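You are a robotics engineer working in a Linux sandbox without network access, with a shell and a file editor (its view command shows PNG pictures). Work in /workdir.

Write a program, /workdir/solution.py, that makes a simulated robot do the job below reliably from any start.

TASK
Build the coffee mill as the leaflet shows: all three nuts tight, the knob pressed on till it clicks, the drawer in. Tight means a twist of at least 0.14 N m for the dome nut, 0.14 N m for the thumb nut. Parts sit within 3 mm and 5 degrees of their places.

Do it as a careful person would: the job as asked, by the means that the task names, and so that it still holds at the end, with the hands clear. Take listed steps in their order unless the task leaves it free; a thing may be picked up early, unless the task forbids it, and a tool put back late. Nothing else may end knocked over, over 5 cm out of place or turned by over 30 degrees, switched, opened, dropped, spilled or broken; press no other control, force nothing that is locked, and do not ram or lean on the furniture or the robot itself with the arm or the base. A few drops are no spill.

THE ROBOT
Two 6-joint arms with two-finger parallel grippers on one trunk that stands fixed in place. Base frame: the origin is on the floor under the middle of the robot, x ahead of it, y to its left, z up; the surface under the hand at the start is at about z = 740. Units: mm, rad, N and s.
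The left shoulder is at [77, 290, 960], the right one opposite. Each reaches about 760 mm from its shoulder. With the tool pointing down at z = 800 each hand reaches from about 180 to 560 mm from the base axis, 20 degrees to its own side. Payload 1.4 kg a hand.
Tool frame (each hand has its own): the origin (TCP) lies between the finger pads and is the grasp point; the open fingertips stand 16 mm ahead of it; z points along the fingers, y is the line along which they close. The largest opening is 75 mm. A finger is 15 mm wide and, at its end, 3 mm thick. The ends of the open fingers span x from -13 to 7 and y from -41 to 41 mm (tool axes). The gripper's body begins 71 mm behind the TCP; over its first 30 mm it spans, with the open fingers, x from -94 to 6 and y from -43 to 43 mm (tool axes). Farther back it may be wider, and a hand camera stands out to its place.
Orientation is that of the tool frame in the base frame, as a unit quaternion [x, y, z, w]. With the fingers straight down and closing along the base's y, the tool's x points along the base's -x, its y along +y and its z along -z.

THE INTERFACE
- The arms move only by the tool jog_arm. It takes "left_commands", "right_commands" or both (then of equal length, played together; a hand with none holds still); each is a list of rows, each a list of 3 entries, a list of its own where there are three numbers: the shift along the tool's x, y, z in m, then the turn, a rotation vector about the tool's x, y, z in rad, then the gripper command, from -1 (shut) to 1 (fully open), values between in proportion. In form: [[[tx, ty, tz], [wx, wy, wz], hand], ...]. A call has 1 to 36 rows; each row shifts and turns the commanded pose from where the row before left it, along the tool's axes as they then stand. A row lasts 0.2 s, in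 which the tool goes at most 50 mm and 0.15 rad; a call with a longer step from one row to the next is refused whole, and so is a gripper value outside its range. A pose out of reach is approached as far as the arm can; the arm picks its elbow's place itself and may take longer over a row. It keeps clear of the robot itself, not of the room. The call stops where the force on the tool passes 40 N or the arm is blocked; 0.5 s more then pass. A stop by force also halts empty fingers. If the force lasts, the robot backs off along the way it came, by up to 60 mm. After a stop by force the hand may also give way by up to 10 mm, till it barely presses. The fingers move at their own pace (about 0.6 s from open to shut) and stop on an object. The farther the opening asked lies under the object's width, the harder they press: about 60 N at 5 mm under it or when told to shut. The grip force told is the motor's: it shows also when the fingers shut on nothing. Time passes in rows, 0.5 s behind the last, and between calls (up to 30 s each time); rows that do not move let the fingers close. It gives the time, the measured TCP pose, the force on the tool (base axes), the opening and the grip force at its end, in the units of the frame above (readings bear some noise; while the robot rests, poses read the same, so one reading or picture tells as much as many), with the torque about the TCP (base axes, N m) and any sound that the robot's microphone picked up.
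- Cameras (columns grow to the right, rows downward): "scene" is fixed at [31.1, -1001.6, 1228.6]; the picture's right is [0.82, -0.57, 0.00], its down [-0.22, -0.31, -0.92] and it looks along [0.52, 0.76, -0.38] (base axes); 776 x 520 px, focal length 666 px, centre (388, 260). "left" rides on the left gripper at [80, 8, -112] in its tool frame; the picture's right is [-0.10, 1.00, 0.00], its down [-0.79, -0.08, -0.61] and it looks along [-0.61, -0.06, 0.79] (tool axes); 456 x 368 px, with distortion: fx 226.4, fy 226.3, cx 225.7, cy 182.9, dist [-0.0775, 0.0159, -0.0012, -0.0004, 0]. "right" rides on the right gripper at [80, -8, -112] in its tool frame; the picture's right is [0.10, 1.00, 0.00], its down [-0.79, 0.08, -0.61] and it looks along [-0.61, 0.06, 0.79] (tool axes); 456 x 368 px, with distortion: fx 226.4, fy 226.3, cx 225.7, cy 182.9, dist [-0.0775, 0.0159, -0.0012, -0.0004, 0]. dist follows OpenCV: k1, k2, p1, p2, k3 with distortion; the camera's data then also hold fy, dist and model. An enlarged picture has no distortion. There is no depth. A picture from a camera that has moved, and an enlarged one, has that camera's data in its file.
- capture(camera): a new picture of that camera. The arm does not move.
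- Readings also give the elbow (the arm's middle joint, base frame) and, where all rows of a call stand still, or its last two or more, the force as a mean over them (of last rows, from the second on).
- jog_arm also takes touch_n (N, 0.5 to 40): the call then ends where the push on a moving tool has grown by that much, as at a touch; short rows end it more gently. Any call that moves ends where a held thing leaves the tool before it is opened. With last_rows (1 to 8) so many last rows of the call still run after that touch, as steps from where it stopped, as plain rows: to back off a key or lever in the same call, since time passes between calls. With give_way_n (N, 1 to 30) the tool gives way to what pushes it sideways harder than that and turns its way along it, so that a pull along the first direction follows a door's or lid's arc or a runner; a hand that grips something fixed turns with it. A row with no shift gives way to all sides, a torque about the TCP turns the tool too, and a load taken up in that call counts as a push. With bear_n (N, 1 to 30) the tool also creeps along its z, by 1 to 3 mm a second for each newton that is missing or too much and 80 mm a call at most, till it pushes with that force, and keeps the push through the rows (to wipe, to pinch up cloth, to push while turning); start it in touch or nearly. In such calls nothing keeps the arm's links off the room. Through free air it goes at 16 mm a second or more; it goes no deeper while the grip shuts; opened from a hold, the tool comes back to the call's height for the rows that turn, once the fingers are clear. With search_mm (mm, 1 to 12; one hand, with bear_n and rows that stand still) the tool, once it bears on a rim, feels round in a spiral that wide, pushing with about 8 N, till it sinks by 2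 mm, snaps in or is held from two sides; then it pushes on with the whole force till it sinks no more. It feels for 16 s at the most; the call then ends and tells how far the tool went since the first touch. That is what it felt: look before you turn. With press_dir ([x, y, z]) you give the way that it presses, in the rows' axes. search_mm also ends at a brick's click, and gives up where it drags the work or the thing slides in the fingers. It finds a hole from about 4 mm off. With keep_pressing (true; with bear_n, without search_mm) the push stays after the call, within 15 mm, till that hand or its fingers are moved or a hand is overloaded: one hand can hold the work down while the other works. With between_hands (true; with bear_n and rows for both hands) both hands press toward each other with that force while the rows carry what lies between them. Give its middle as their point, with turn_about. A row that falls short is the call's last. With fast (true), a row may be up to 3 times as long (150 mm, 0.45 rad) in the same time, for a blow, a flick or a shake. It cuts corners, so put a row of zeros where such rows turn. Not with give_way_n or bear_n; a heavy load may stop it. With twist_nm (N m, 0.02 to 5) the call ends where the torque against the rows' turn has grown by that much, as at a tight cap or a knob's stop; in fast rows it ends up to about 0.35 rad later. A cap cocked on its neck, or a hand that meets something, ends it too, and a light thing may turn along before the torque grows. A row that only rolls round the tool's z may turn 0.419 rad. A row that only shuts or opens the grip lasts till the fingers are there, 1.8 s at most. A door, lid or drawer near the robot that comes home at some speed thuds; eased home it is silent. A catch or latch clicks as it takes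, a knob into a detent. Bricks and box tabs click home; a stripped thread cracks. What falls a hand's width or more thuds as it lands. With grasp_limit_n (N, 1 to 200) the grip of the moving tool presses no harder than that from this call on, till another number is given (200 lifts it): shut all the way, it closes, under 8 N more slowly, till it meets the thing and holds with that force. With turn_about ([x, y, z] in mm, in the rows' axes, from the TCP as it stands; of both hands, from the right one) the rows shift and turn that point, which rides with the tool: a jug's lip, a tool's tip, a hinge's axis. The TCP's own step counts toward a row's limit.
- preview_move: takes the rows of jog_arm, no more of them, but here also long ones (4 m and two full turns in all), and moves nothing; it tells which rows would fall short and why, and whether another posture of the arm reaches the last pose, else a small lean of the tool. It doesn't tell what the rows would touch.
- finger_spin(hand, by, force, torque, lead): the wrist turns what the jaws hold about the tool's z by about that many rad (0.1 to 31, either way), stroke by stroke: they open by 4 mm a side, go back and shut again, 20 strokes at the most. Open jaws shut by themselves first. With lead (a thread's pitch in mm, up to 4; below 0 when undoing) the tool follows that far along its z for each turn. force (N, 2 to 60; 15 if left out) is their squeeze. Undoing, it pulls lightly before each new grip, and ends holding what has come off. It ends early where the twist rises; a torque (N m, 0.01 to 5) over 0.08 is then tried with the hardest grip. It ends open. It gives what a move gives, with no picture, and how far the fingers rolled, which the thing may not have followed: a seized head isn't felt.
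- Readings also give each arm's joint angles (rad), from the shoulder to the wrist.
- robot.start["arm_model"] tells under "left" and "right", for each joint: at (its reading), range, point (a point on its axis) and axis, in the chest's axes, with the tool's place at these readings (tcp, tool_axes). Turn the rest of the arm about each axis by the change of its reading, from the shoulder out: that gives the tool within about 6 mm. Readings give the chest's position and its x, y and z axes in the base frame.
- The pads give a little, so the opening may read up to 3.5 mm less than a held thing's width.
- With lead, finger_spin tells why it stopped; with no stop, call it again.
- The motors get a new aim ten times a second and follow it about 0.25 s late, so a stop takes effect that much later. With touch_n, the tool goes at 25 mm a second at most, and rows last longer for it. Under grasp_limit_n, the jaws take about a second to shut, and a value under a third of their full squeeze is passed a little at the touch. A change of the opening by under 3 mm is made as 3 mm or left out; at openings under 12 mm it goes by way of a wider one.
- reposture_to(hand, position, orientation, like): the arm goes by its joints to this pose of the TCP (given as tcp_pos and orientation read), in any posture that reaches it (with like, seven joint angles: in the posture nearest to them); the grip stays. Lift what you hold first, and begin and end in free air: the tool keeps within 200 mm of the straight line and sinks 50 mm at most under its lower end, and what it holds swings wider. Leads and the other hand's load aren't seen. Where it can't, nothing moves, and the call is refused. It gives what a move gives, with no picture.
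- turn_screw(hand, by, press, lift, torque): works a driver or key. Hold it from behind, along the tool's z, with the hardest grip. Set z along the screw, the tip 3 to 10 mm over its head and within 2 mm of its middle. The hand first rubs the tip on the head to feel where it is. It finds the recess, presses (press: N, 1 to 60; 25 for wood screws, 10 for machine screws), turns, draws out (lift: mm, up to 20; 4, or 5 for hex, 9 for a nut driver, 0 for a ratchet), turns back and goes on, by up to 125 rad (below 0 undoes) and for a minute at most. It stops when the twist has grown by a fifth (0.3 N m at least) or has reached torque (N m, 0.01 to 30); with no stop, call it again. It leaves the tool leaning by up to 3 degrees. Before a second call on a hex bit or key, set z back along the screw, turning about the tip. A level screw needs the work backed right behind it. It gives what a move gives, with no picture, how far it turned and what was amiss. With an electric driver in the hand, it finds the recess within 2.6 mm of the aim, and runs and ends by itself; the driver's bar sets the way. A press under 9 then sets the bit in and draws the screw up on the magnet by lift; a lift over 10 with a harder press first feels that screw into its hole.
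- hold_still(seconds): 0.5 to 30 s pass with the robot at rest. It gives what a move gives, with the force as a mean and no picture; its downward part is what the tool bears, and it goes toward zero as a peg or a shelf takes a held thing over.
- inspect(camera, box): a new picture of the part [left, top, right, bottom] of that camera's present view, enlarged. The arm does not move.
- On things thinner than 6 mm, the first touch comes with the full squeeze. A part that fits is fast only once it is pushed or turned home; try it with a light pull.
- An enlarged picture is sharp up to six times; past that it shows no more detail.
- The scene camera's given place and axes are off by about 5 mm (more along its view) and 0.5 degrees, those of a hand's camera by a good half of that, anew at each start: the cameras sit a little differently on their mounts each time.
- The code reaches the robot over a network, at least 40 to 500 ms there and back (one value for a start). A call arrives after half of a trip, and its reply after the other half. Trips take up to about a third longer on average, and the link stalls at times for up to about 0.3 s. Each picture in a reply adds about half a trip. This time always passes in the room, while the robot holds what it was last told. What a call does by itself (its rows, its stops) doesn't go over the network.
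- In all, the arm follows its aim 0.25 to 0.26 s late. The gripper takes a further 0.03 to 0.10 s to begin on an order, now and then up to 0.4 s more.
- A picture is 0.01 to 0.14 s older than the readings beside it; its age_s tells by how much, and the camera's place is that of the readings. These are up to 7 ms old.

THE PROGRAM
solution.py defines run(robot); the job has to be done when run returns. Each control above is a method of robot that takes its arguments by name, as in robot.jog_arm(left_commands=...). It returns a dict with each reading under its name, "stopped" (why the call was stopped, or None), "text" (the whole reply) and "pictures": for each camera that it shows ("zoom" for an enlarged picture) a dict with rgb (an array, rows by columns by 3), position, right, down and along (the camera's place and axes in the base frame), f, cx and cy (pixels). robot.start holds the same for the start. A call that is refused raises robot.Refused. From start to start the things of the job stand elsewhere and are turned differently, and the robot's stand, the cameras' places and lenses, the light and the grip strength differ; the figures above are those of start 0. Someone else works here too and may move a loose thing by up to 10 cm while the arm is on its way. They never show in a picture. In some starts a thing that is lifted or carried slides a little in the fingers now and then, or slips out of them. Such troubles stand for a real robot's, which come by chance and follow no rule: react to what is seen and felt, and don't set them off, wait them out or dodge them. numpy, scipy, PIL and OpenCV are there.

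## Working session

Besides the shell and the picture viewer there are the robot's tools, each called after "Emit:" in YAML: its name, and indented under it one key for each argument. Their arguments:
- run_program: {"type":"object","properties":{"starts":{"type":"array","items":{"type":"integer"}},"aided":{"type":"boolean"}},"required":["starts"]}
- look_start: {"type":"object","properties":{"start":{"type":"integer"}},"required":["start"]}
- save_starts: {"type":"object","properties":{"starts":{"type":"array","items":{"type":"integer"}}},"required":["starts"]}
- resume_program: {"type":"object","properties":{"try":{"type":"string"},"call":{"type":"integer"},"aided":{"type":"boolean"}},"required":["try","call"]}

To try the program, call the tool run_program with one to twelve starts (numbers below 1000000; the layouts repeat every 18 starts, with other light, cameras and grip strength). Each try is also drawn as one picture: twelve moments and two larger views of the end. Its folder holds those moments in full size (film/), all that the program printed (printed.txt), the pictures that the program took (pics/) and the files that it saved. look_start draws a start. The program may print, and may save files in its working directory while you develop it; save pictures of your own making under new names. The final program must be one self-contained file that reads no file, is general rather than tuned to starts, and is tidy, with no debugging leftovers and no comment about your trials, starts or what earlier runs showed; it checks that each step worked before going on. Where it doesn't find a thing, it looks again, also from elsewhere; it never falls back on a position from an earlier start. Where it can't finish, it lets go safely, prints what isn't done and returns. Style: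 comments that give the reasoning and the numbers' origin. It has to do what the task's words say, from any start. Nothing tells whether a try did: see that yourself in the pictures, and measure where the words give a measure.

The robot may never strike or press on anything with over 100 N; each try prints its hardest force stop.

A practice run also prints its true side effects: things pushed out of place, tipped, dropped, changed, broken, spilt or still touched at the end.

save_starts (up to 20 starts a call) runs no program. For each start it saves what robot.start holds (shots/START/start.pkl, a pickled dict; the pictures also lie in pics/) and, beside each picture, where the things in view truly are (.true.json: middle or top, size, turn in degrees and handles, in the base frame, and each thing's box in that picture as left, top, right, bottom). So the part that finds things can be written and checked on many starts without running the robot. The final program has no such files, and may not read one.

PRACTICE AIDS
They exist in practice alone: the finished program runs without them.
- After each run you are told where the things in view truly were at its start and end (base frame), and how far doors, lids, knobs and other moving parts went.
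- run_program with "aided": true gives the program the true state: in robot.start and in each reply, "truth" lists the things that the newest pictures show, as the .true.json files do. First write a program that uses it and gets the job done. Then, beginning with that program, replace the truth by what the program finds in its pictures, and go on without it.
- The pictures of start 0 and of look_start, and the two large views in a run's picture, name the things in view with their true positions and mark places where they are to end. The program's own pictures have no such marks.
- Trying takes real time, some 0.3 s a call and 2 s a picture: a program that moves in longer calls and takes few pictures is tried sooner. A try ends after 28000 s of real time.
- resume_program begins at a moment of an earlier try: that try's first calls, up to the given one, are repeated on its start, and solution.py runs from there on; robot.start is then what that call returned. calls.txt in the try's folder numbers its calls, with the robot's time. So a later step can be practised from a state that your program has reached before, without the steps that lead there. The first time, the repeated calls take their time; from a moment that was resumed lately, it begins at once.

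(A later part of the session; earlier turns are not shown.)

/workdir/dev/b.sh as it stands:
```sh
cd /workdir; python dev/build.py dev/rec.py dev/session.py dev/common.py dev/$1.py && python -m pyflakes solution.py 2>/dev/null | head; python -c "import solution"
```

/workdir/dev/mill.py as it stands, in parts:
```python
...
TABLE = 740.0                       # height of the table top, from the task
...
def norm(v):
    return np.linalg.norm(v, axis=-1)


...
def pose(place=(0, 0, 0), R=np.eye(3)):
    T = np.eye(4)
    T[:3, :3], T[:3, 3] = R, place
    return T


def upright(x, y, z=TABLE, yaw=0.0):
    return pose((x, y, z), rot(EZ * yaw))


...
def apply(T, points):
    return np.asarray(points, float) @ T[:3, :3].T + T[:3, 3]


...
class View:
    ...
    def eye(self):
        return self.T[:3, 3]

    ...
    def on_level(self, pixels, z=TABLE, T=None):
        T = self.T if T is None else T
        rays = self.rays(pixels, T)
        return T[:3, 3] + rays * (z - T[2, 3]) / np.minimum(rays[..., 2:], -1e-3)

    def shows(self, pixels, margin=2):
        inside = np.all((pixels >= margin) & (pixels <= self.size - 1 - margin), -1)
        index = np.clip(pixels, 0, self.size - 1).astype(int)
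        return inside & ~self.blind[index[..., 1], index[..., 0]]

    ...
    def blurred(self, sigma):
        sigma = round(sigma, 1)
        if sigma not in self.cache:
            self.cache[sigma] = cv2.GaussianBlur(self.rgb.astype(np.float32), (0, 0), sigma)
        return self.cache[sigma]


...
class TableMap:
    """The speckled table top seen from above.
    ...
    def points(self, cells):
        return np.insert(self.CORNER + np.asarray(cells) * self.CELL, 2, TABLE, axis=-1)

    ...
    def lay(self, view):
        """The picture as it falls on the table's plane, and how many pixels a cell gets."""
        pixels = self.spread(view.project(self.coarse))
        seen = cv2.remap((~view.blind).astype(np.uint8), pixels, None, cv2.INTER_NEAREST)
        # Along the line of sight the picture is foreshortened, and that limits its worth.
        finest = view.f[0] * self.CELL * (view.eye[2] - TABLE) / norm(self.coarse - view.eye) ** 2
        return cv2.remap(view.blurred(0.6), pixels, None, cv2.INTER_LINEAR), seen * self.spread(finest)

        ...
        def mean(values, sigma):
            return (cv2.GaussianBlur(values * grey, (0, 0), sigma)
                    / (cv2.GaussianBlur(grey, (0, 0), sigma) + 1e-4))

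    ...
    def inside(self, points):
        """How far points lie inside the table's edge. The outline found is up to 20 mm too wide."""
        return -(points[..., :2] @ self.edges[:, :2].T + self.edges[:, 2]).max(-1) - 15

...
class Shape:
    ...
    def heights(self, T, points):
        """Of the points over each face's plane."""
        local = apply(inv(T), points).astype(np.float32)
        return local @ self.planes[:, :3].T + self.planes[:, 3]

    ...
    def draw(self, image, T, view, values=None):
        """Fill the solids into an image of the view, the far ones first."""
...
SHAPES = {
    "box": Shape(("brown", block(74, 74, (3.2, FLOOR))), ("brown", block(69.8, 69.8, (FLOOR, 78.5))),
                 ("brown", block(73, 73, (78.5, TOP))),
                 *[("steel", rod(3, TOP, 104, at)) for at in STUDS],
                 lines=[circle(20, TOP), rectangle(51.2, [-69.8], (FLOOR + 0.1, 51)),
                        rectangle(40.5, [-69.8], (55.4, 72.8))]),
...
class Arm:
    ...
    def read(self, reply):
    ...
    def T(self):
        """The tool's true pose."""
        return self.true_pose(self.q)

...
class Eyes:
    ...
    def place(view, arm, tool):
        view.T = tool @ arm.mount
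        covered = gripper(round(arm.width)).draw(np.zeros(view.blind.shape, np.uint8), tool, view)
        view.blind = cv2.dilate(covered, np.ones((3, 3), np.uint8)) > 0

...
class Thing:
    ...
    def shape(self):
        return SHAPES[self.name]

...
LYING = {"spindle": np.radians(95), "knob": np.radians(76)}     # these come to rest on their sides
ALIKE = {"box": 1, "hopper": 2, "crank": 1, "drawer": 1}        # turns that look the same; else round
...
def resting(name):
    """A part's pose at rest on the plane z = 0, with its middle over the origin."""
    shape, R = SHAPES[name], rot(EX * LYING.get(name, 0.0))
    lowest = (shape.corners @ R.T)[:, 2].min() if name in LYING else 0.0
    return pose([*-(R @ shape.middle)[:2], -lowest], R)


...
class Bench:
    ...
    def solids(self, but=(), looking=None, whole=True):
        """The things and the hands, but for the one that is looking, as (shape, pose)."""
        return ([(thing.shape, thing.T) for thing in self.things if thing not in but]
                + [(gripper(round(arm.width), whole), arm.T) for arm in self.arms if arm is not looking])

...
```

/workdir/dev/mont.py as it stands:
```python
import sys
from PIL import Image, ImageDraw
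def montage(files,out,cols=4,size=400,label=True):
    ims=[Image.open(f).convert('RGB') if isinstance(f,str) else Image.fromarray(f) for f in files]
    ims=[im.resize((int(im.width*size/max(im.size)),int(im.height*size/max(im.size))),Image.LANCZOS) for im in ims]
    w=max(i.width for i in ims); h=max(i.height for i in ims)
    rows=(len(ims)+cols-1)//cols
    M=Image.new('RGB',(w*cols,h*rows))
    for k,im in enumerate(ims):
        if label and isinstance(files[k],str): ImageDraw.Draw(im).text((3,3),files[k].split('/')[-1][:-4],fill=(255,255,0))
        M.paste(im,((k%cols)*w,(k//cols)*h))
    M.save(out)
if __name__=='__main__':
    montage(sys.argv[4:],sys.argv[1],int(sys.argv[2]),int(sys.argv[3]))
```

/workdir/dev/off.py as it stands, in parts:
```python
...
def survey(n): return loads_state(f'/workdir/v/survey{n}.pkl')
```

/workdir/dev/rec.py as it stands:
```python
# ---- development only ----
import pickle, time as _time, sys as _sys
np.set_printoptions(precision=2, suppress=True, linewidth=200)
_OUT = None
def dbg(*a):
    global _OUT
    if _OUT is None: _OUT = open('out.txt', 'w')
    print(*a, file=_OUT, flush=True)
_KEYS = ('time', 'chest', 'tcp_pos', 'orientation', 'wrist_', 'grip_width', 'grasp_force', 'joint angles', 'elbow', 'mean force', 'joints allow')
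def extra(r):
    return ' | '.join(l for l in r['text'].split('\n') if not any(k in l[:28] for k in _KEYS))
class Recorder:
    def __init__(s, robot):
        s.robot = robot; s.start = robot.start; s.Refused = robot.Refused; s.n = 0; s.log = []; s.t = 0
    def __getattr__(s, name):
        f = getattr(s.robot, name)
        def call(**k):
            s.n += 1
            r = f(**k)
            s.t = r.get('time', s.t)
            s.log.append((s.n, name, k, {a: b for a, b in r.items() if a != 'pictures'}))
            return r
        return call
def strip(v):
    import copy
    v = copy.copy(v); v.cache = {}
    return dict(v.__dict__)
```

View /workdir/v/a.png

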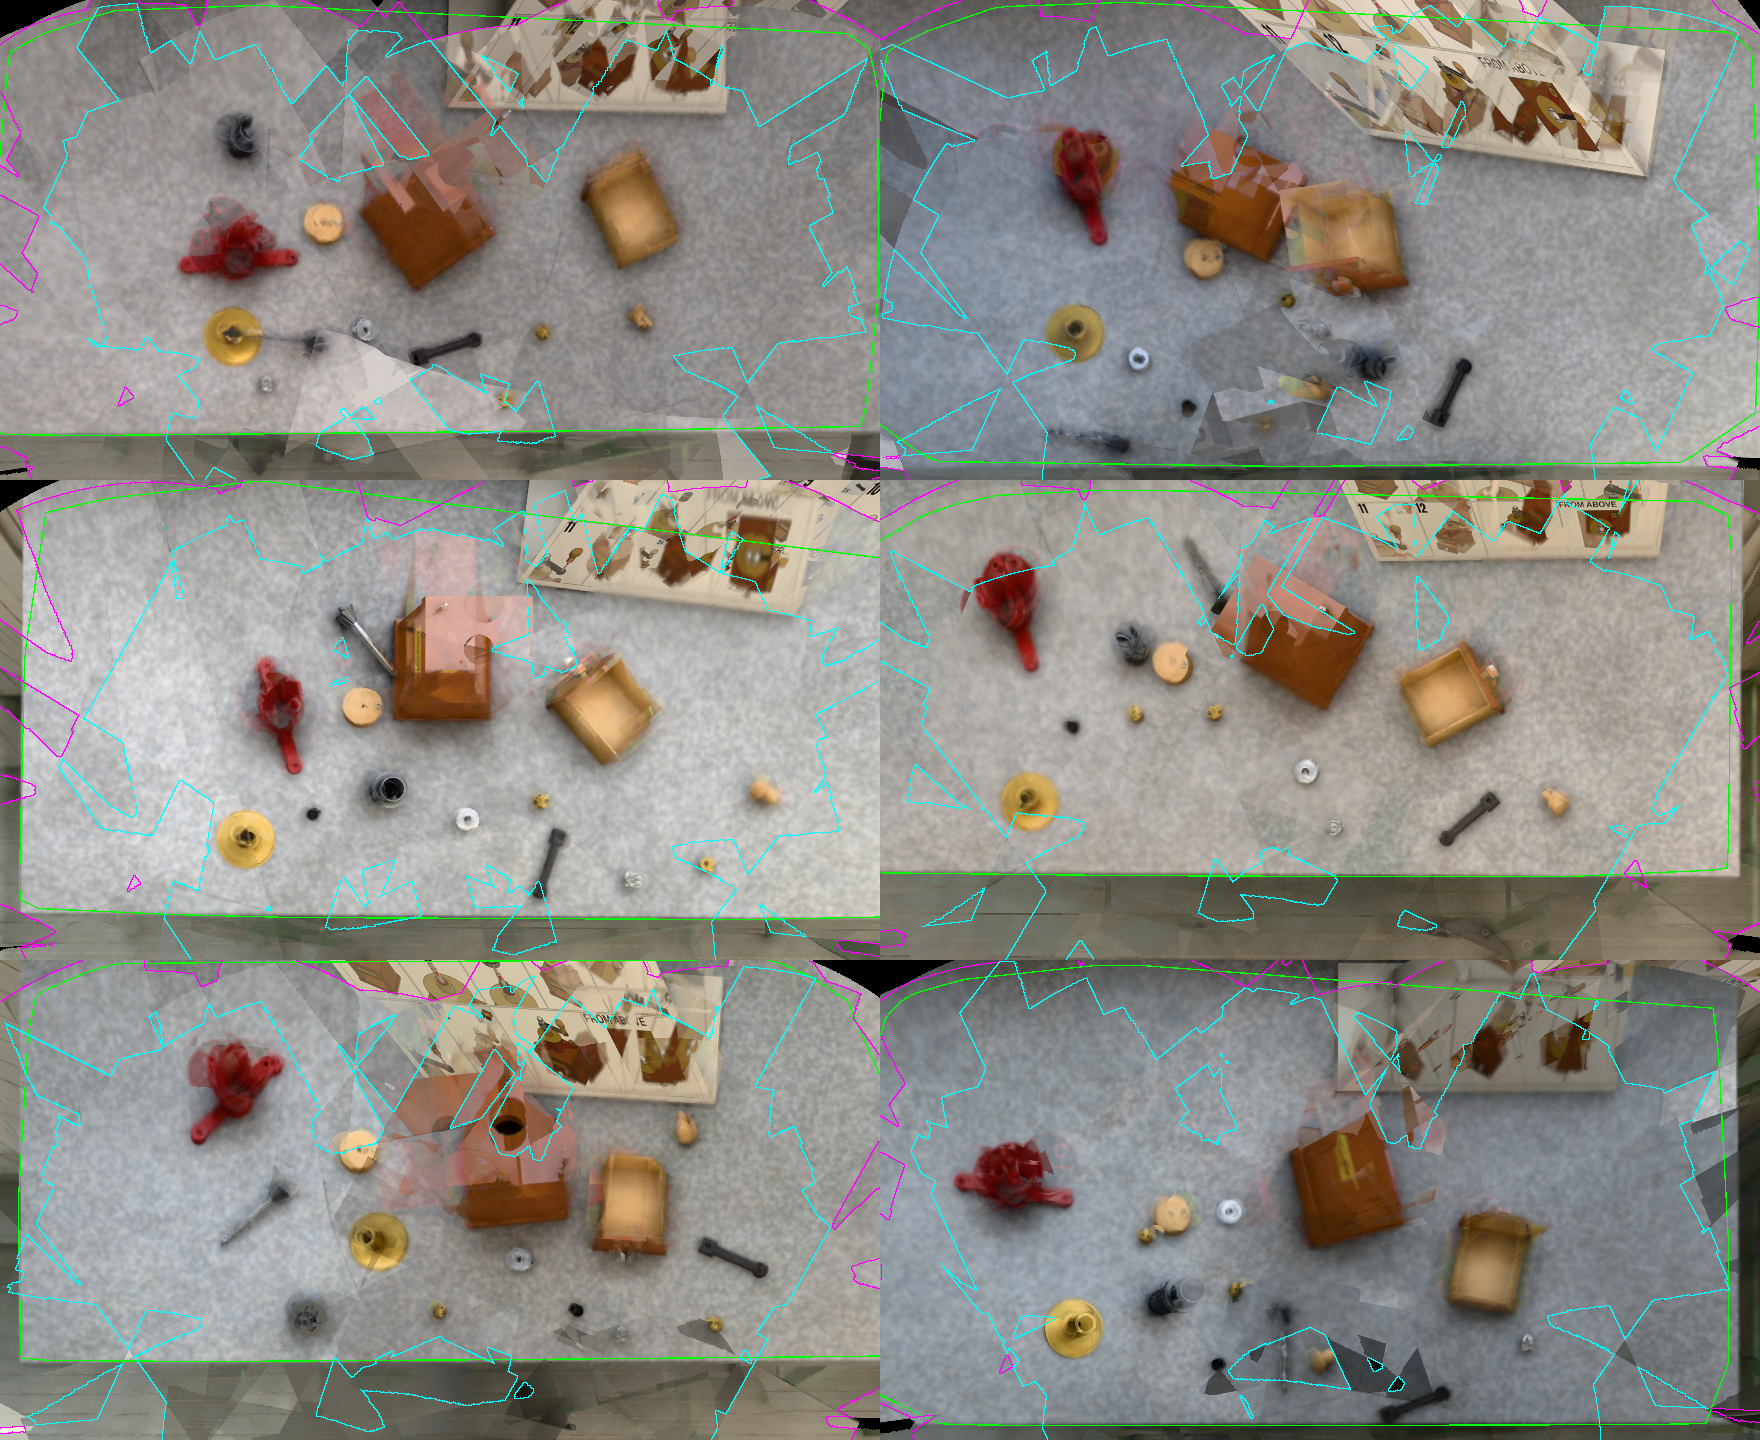

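```bash
cd /workdir; export OMP_NUM_THREADS=1 OPENBLAS_NUM_THREADS=1; cat > dev/t15.py <<'E'
from off import *
from collections import defaultdict
D=defaultdict(list)
for n in range(0,18,2):
    job,views,things=survey(n); M=job.eyes.map
    for v in views:
        grid=np.stack(np.meshgrid(*(np.arange(0,k,6) for k in v.size)),-1)
        on=(M.inside(v.on_level(grid))>20)&v.shows(grid); L=np.log(v.rgb+6.)
        if on.sum()<50: continue
        c=L[::6,::6][on]; grey=np.ptp(c,axis=1)<0.3; ref=np.median(c[grey],0); L=L-ref
        lab=np.zeros(v.blind.shape,np.uint8); names=[None]
        for t in sorted(things,key=lambda t:-norm(t.middle-v.eye)):
            if (t.middle-v.eye)@v.T[:3,2]<50: continue
            t.shape.draw(lab,t.T,v,[len(names)+k for k in range(len(t.shape.paints))]); names+=[(t.name,p) for p in t.shape.paints]
        ok=(cv2.erode(lab,np.ones((5,5)))==cv2.dilate(lab,np.ones((5,5))))&~v.blind
        for k,key in enumerate(names):
            if k: p=L[ok&(lab==k)]; D[key].append(p[np.random.permutation(len(p))[:150]])
        D['table','']+=[(c-ref)[np.random.permutation(len(c))[:150]]]
    for v in views: v.cache={}
im=np.full((900,1600,3),255,np.uint8)
for k,(key,ps) in enumerate(sorted(D.items())):
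    p=np.vstack(ps); a,b,l=p[:,0]-p[:,1],p[:,1]-p[:,2],p.mean(1)
    if len(p)<10: continue
    h=np.degrees(np.arctan2(b,a)); s=np.hypot(a,b)
    print(key,len(p),'hue',np.percentile(h,[10,50,90]).round(),'sat',np.percentile(s,[10,50,90]),'lum',np.percentile(l,[10,25,50,75,90]))
    x0,y0=k%6*265,k//6*300; H=np.histogram2d(b,a,[140,130],[[-0.4,2.4],[-0.4,2.2]])[0]; H=np.log1p(H)/np.log1p(H.max())
    im[y0+15:y0+295,x0:x0+260]=cv2.resize((255*(1-H[::-1])).astype(np.uint8),(260,280),interpolation=0)[...,None]; cv2.putText(im,str(key),(x0,y0+12),0,0.45,(0,0,255))
    for g in (0,1,2): cv2.line(im,(x0+40+100*g,y0+15),(x0+40+100*g,y0+295),(255,150,0)); cv2.line(im,(x0,y0+255-100*g),(x0+260,y0+255-100*g),(255,150,0))
cv2.imwrite('v/a.png',im)
E
python dev/t15.py
```

```text
('box', 'brown') 32298 hue [10. 51. 66.] sat [0.21 0.9  1.63] lum [-1.56 -1.3  -0.9  -0.06  0.12]
('box', 'steel') 2335 hue [-21.  39.  66.] sat [0.04 0.4  1.47] lum [-1.41 -0.81 -0.46 -0.05  0.33]
('crank', 'black') 16843 hue [-90. -22.  69.] sat [0.03 0.07 0.22] lum [-1.98 -1.26 -0.9  -0.75 -0.54]
('crank', 'steel') 2108 hue [-116.   37.  101.] sat [0.01 0.05 0.23] lum [-1.59 -0.81 -0.48 -0.24 -0.02]
('dome nut', 'steel') 7571 hue [-124.   65.  133.] sat [0.01 0.05 0.12] lum [-0.81 -0.49 -0.21  0.17  0.45]
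('drawer', 'brown') 10342 hue [23. 51. 63.] sat [0.31 0.84 1.4 ] lum [-1.46 -1.18 -0.82 -0.42 -0.12]
('drawer', 'steel') 6032 hue [-90.  55.  68.] sat [0.02 0.08 0.25] lum [-0.62 -0.19  0.13  0.37  0.48]
('drawer', 'wood') 14301 hue [55. 60. 67.] sat [0.35 0.51 0.87] lum [-0.85 -0.56 -0.28 -0.06  0.07]
('hopper', 'red') 35697 hue [-6.  1. 16.] sat [0.6  1.48 2.32] lum [-2.31 -2.   -1.43 -0.73 -0.42]
('knob', 'wood') 13290 hue [-45.  58.  67.] sat [0.02 0.36 0.55] lum [-0.9  -0.47 -0.15  0.05  0.18]
('lid', 'brass') 18528 hue [45. 73. 79.] sat [0.12 0.66 1.67] lum [-1.83 -0.93 -0.28 -0.04  0.09]
('ring burr', 'dark') 15845 hue [-150. -106.  115.] sat [0.02 0.08 0.28] lum [-2.5  -1.86 -0.94 -0.37 -0.14]
('setting ring', 'steel') 8614 hue [-135. -103.   87.] sat [0.01 0.05 0.12] lum [-1.   -0.25  0.18  0.34  0.41]
('sleeve', 'black') 5592 hue [-104.   38.   89.] sat [0.02 0.11 0.38] lum [-3.02 -2.54 -1.69 -1.05 -0.39]
('spindle', 'dark') 7145 hue [-145. -101.  121.] sat [0.02 0.06 0.15] lum [-1.59 -1.18 -0.68 -0.35 -0.14]
('spindle', 'steel') 6888 hue [-149.  -91.  115.] sat [0.01 0.04 0.11] lum [-0.83 -0.46 -0.11  0.19  0.39]
('table', '') 30000 hue [-136.   26.  116.] sat [0.01 0.02 0.37] lum [-0.5  -0.11 -0.01  0.05  0.11]
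('thumb nut', 'brass') 12220 hue [64. 74. 81.] sat [0.1  0.65 1.44] lum [-1.62 -0.9  -0.28 -0.05  0.08]
```

View /workdir/v/a.png

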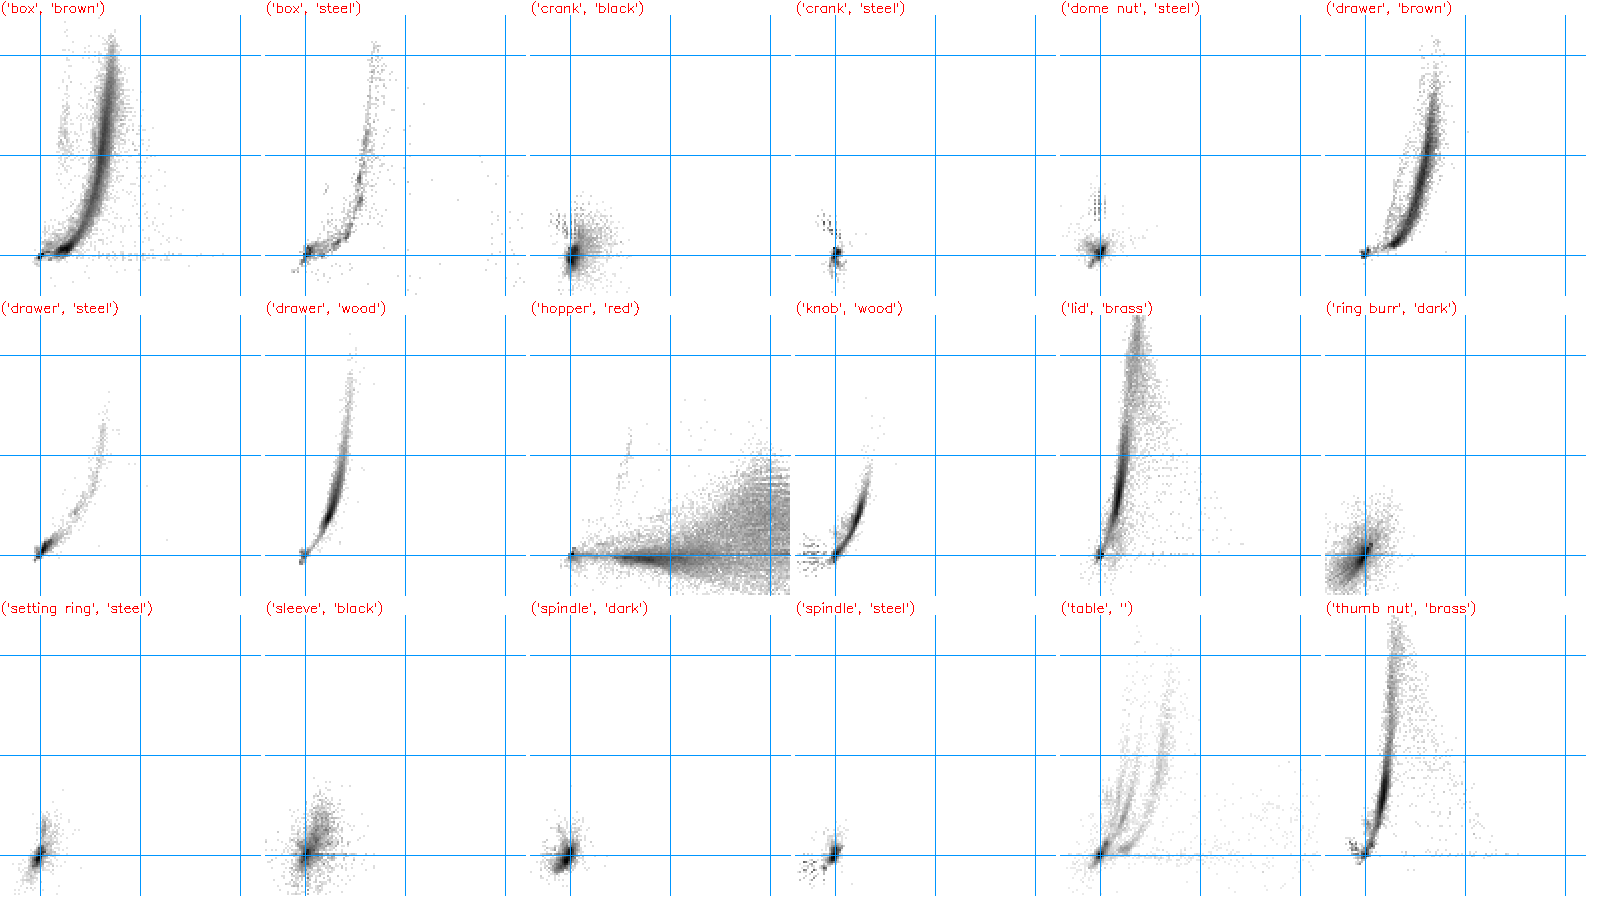

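```bash
cd /workdir; export OMP_NUM_THREADS=1 OPENBLAS_NUM_THREADS=1; python - <<'E'
s=open('dev/t15.py').read()
s=s.replace("L=np.log(v.rgb+6.)","L=np.log(v.blurred(0.7)+1.)")
s=s[:s.index('im=np.full')]+'''
for key,ps in sorted(D.items()):
    p=np.exp(2.2*np.vstack(ps)); s=(p[:,0]-p[:,2])/p[:,0]; h=(p[:,1]-p[:,2])/(p[:,0]-p[:,2]+1e-9); ok=s>0.3
    if ok.sum()>10: print(key,round(ok.mean(),2),'hue',np.percentile(h[ok],[3,10,25,50,75,90,97]),'lum',np.percentile(p[ok,0]**(1/2.2),[3,10,50,90]))
'''
open('dev/t15.py','w').write(s)
E
python dev/t15.py
```

```text
('box', 'brown') 0.94 hue [0.08 0.13 0.18 0.21 0.23 0.24 0.29] lum [0.37 0.48 0.74 1.32]
('box', 'steel') 0.69 hue [-0.01  0.14  0.19  0.22  0.25  0.29  0.4 ] lum [0.51 0.57 0.94 1.16]
('crank', 'black') 0.15 hue [0.05 0.16 0.28 0.5  0.7  1.07 1.7 ] lum [0.05 0.08 0.15 0.59]
('crank', 'steel') 0.15 hue [0.56 0.83 0.94 1.08 1.58 1.83 1.96] lum [0.08 0.08 0.19 0.63]
('dome nut', 'steel') 0.05 hue [0.19 0.38 0.66 1.02 1.13 1.21 1.27] lum [0.35 0.38 0.41 1.06]
('drawer', 'brown') 0.94 hue [0.17 0.19 0.21 0.23 0.24 0.26 0.33] lum [0.4  0.5  0.77 1.17]
('drawer', 'steel') 0.29 hue [0.22 0.24 0.32 0.45 0.51 0.6  0.64] lum [0.36 0.49 0.87 1.22]
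('drawer', 'wood') 0.94 hue [0.37 0.4  0.42 0.44 0.45 0.47 0.48] lum [0.54 0.69 1.07 1.4 ]
('hopper', 'red') 0.96 hue [-0.05 -0.03 -0.01  0.    0.    0.01  0.03] lum [0.33 0.44 0.68 1.04]
('knob', 'wood') 0.69 hue [0.43 0.44 0.45 0.46 0.48 0.5  0.56] lum [0.36 0.61 1.18 1.49]
('lid', 'brass') 0.9 hue [0.33 0.43 0.53 0.57 0.59 0.62 0.64] lum [0.18 0.3  1.03 1.39]
('ring burr', 'dark') 0.1 hue [0.16 0.32 0.44 0.58 0.75 1.09 1.6 ] lum [0.03 0.05 0.12 0.71]
('setting ring', 'steel') 0.05 hue [0.25 0.44 0.55 0.79 0.87 0.95 1.  ] lum [0.15 0.19 0.26 0.44]
('sleeve', 'black') 0.38 hue [-0.    0.18  0.32  0.45  0.58  0.67  0.82] lum [0.02 0.03 0.12 0.28]
('spindle', 'dark') 0.03 hue [0.36 0.52 0.63 0.75 1.16 1.64 1.99] lum [0.07 0.09 0.18 0.43]
('spindle', 'steel') 0.01 hue [0.51 0.53 0.6  0.7  0.83 1.   1.25] lum [0.11 0.14 0.41 1.03]
('table', '') 0.17 hue [-0.01  0.1   0.2   0.43  0.56  0.62  0.76] lum [0.18 0.43 0.96 1.37]
('thumb nut', 'brass') 0.89 hue [0.42 0.52 0.56 0.58 0.6  0.63 0.67] lum [0.24 0.44 1.04 1.41]
```

```bash
cd /workdir; export OMP_NUM_THREADS=1 OPENBLAS_NUM_THREADS=1; cat > src/55_find.py <<'E'


# ---------------------------------------------------------------------------------------------
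# Finding the parts
# ---------------------------------------------------------------------------------------------

PAINTS = ["red", "brown", "wood", "brass", "black", "steel"]
# Largest and plainest first, since each one found explains away its pixels.
INVENTORY = ["box", "drawer", "hopper", "lid", "stand", "crank", "ring burr", "knob", "thumb nut",
             "thumb nut", "spindle", "sleeve", "setting ring", "dome nut"]


class Finder:
    """Finds parts on the table in pictures of known pose.

    A place inside a part shows that part's paint in every picture. So all pictures vote on the
    paint at each place, a part's cross-section is matched to the votes, and the best few places
    are put to the test by fitting the part's edges."""

    CELL = 2 * TableMap.CELL

    def __init__(self, table, views, solids):
        self.table, self.views, self.solids = table, views, []
        self.grid = table.points(np.moveaxis(np.mgrid[:table.SHAPE[0]:2, :table.SHAPE[1]:2], 0, -1) + 0.5)
        self.on_table = table.inside(self.grid) > -5
        self.paints, self.worths = zip(*map(self.paints_in, views))
        for solid in solids:
            self.explain(*solid)

    def paints_in(self, view):
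        """The share of each paint (0 to 255) where the picture falls on the table, and its worth."""
        image, worth = self.table.lay(view)
        light = np.log(image + 1)
        small, worth = light[::4, ::4], worth[::2, ::2] * (worth[::2, ::2] > 0.2)
        bare = (worth[::2, ::2] > 0) & self.on_table[::2, ::2] & (np.ptp(small, axis=-1) < 0.4)
        plain = np.median(small[bare], 0) if bare.any() else np.zeros(3, np.float32)
        # The table's own colour round each place stands for the light and the camera's cast.
        for tolerance, sigma in ((0.5, 8), (0.25, 4), (0.15, 3)):
            weight = (bare & (np.abs(small - plain).max(-1) < tolerance)).astype(np.float32)[..., None]
            plain = ((cv2.GaussianBlur(small * weight, (0, 0), sigma) + 0.01 * plain)
                     / (cv2.GaussianBlur(weight, (0, 0), sigma)[..., None] + 0.01))
        light -= cv2.resize(plain, light.shape[1::-1])
        # In linear light, gloss adds alike to all three colours and so leaves this hue alone.
        # It was measured as 0 for the red, 0.22 for the brown, 0.44 for wood and 0.58 for brass.
        red, green, blue = cv2.split(np.exp(2.2 * light))
        hue = (green - blue) / np.maximum(red - blue, 1e-3)
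        coloured = (red - blue > 0.3 * red) & (red > 0.06) & (hue < 0.75)
        grey = light[..., 1]
        paint = np.where(coloured, np.digitize(hue, [0.1, 0.33, 0.51]),
                         np.where(grey < -0.55, 4, np.where(np.abs(grey) > 0.17, 5, 6)))
        shares = [cv2.resize(np.uint8(255) * (paint == k), worth.shape[::-1], interpolation=cv2.INTER_AREA)
                  for k in range(len(PAINTS))]
        return np.array(shares), np.minimum(worth, 1.2)

    def explain(self, shape, T):
        self.solids.append((shape, T))
        for view, worth in zip(self.views, self.worths):
            covered = np.zeros(worth.shape, np.uint8)
            for corners in shape.solids:
                corners = apply(T, corners)
                corners[:, 2] = np.minimum(corners[:, 2], view.eye[2] - 20)
                shadow = view.eye + (corners - view.eye) * (TABLE - view.eye[2]) / (corners - view.eye)[:, 2:]
                cv2.fillConvexPoly(covered, cv2.convexHull(np.int32(self.index(shadow).round())), 1)
            worth[cv2.dilate(covered, np.ones((3, 3), np.uint8)) > 0] = 0

    def index(self, points):
        """Column and row in the grid."""
        return ((points - self.grid[0, 0]) / self.CELL)[..., 1::-1]

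    def votes(self, height, paints):
        """For each of the paints, the share of the pictures that show it so high over each place."""
        total, weight = 0, 0.5      # one poor picture alone doesn't carry the vote
        for view, shares, worth in zip(self.views, self.paints, self.worths):
            scale = (view.eye[2] - TABLE) / (view.eye[2] - TABLE - height)
            if scale > 0:
                stretch = np.c_[scale * np.eye(2), (1 - scale) * self.index(view.eye)]
                layers = np.array([cv2.warpAffine(layer, stretch, worth.shape[::-1], flags=cv2.WARP_INVERSE_MAP + 1)
                                   for layer in (worth, *(worth * np.tensordot(
                                       LOOKS[paint], shares, 1) / 255 for paint in paints))])
                total, weight = total + layers[1:], weight + layers[0]
        return total / weight

    def candidates(self, name, count):
        """The poses at which the part's cross-section best matches the votes."""
        shape, rest = SHAPES[name], resting(name)
        height = CUTS[name]
        paints = sorted(set(shape.paints))
        votes = self.votes(height, paints)
        half = int(shape.radius / self.CELL) + 5
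        cut = np.insert(np.moveaxis(np.mgrid[-half:half + 1, -half:half + 1], 0, -1) * self.CELL, 2, height, -1)
        best, yaws = np.full(self.on_table.shape, -1.0), np.zeros(self.on_table.shape)
        steps = 1 if name not in ALIKE and name not in LYING else 48
        for yaw in np.arange(steps) * 2 * np.pi / steps:
            depths = np.maximum.reduceat(shape.heights(upright(0, 0, 0, yaw) @ rest, cut), shape.firsts, -1)
            inside, which = np.clip(0.5 - depths.min(-1) / self.CELL, 0, 1), depths.argmin(-1)
            around = (depths.min(-1) > 4) & (depths.min(-1) < 12)
            score = 0
            for paint, vote in zip(paints, votes):
                own = inside * (np.array(shape.paints)[which] == paint) / inside.sum()
                if own.any():
                    score = score + cv2.filter2D(vote, -1, own - own.sum() * around / around.sum())
            yaws[score > best] = yaw
            best = np.maximum(best, score)
        best[~self.on_table] = -1
        peaks = np.argwhere(best == cv2.dilate(best, np.ones((9, 9), np.uint8)))
        peaks = sorted(map(tuple, peaks), key=lambda peak: -best[peak])[:count]
        return [(best[peak], upright(*self.grid[peak], yaws[peak]) @ rest) for peak in peaks]
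E
python - <<'E'
s=open('src/55_find.py').read()
s=s.replace('''# Largest and''','''LOOKS = {paint: np.eye(6, dtype=np.float32)[k] for k, paint in enumerate(PAINTS)}
LOOKS["steel"] = np.float32([0, 0, 0, 0, 0.8, 1])
LOOKS["dark"] = np.float32([0, 0, 0, 0, 1, 0.7])
LOOKS["black"] = np.float32([0, 0, 0, 0, 1, 0.3])
CUTS = {"box": 45, "drawer": 18, "hopper": 5, "lid": 1, "stand": 6, "crank": 4, "ring burr": 16, "knob": 13,
        "thumb nut": 6, "spindle": 8, "sleeve": 6, "setting ring": 4, "dome nut": 8}
# Largest and''')
open('src/55_find.py','w').write(s)
E
sh dev/b.sh e8; cat > dev/t16.py <<'E'
from off import *
import time
ims=[]
for n in map(int,sys.argv[1:]):
    job,views,things=survey(n); t=time.time(); F=Finder(job.eyes.map,views,[]); t1=time.time()
    for th in things:
        if th.name in('box','drawer','hopper'): F.explain(th.shape,th.T)
    V=F.votes(6,PAINTS); print(t1-t,time.time()-t1)
    V[5]-=0.8*V[4]
    col=np.array([(255,0,0),(150,70,0),(255,190,120),(255,255,0),(0,80,255),(0,255,0)])
    im=np.clip(np.tensordot(V,col,(0,0)),0,255)*np.where(F.on_table,1,0.4)[...,None]; im=im[20:260,30:470][::-1,::-1].astype(np.uint8)
    ims.append(cv2.resize(im,None,fx=2,fy=2,interpolation=0))
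cv2.imwrite('v/a.png',np.vstack([np.hstack(ims[k:k+2]) for k in range(0,len(ims),2)])[...,::-1])
E
python dev/t16.py 1 4 5 9 10 12
```

```text
1.6257762908935547 0.19940733909606934
1.6897480487823486 0.2066054344177246
1.542562484741211 0.20341849327087402
1.4700376987457275 0.20404911041259766
1.5204157829284668 0.20287227630615234
1.4412598609924316 0.20452499389648438
```

View /workdir/v/a.png

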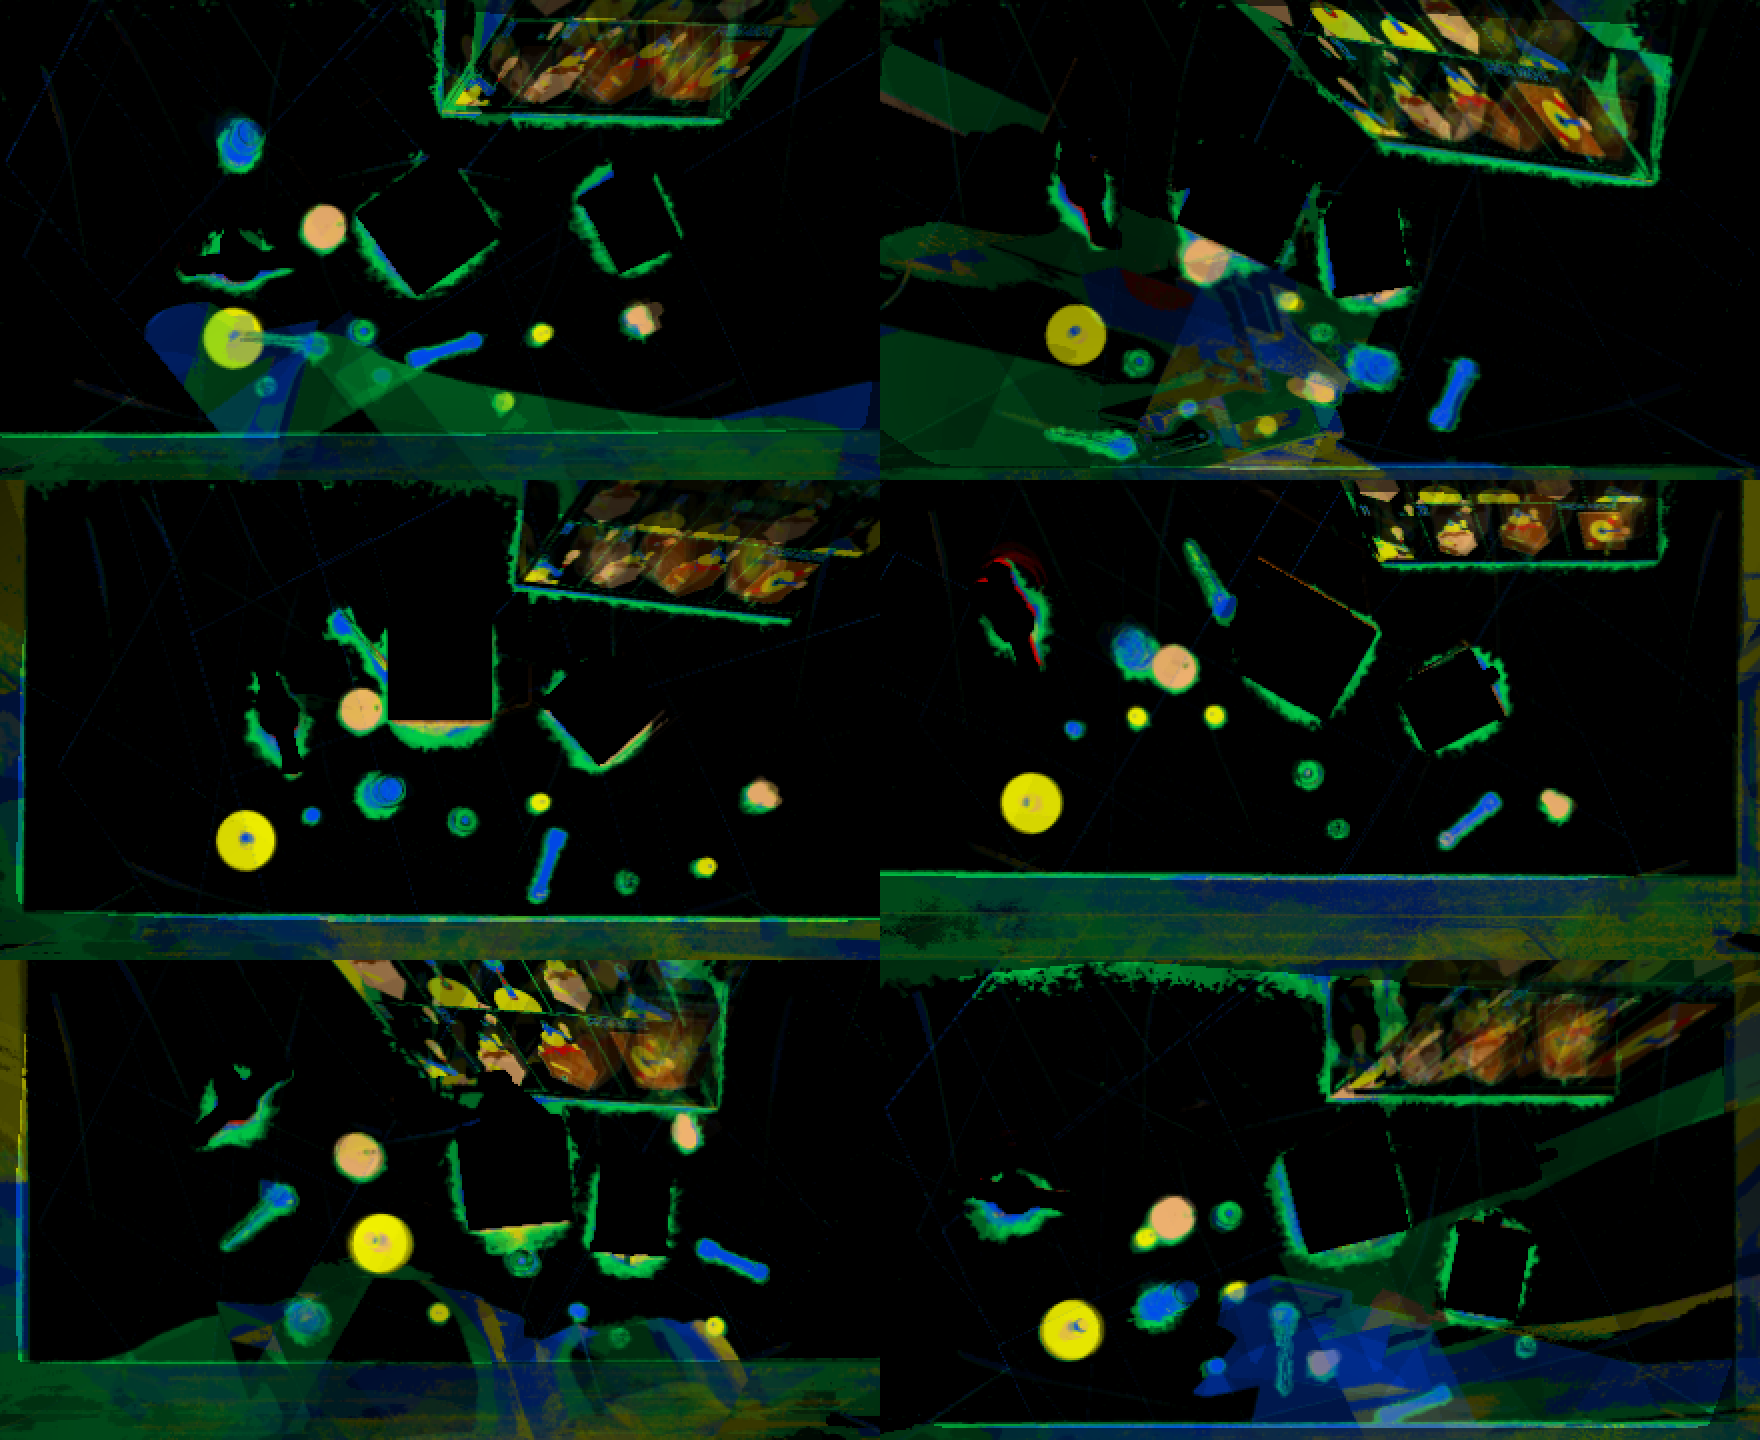

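```bash
cd /workdir; export OMP_NUM_THREADS=1 OPENBLAS_NUM_THREADS=1; cat > dev/t17.py <<'E'
from off import *
from mont import montage
ims=[]
for n in (4,12):
    job,views,things=survey(n); ims+=[job.eyes.scene.rgb]+[v.rgb for v in views]+[np.zeros((9,9,3),np.uint8)]; print(job.eyes.scene.eye,[v.eye.round() for v in views[8:15]])
montage(ims,'v/a.png',8,230)
E
python dev/t17.py
```

```text
[  -30.14 -1206.45  1338.3 ] [array([ 169.,  402., 1115.]), array([ 372.,  436., 1050.]), array([ 423.,  378., 1044.]), array([ 355.,  135., 1031.]), array([ 137.,  107., 1090.]), array([ 234.,  333., 1126.]), array([ 381.,  142., 1074.])]
[  80.96  977.14 1273.61] [array([ 191.,  395., 1114.]), array([ 393.,  435., 1053.]), array([ 432.,  369., 1040.]), array([ 364.,  129., 1031.]), array([ 150.,  100., 1092.]), array([ 238.,  328., 1121.]), array([ 402.,  145., 1070.])]
```

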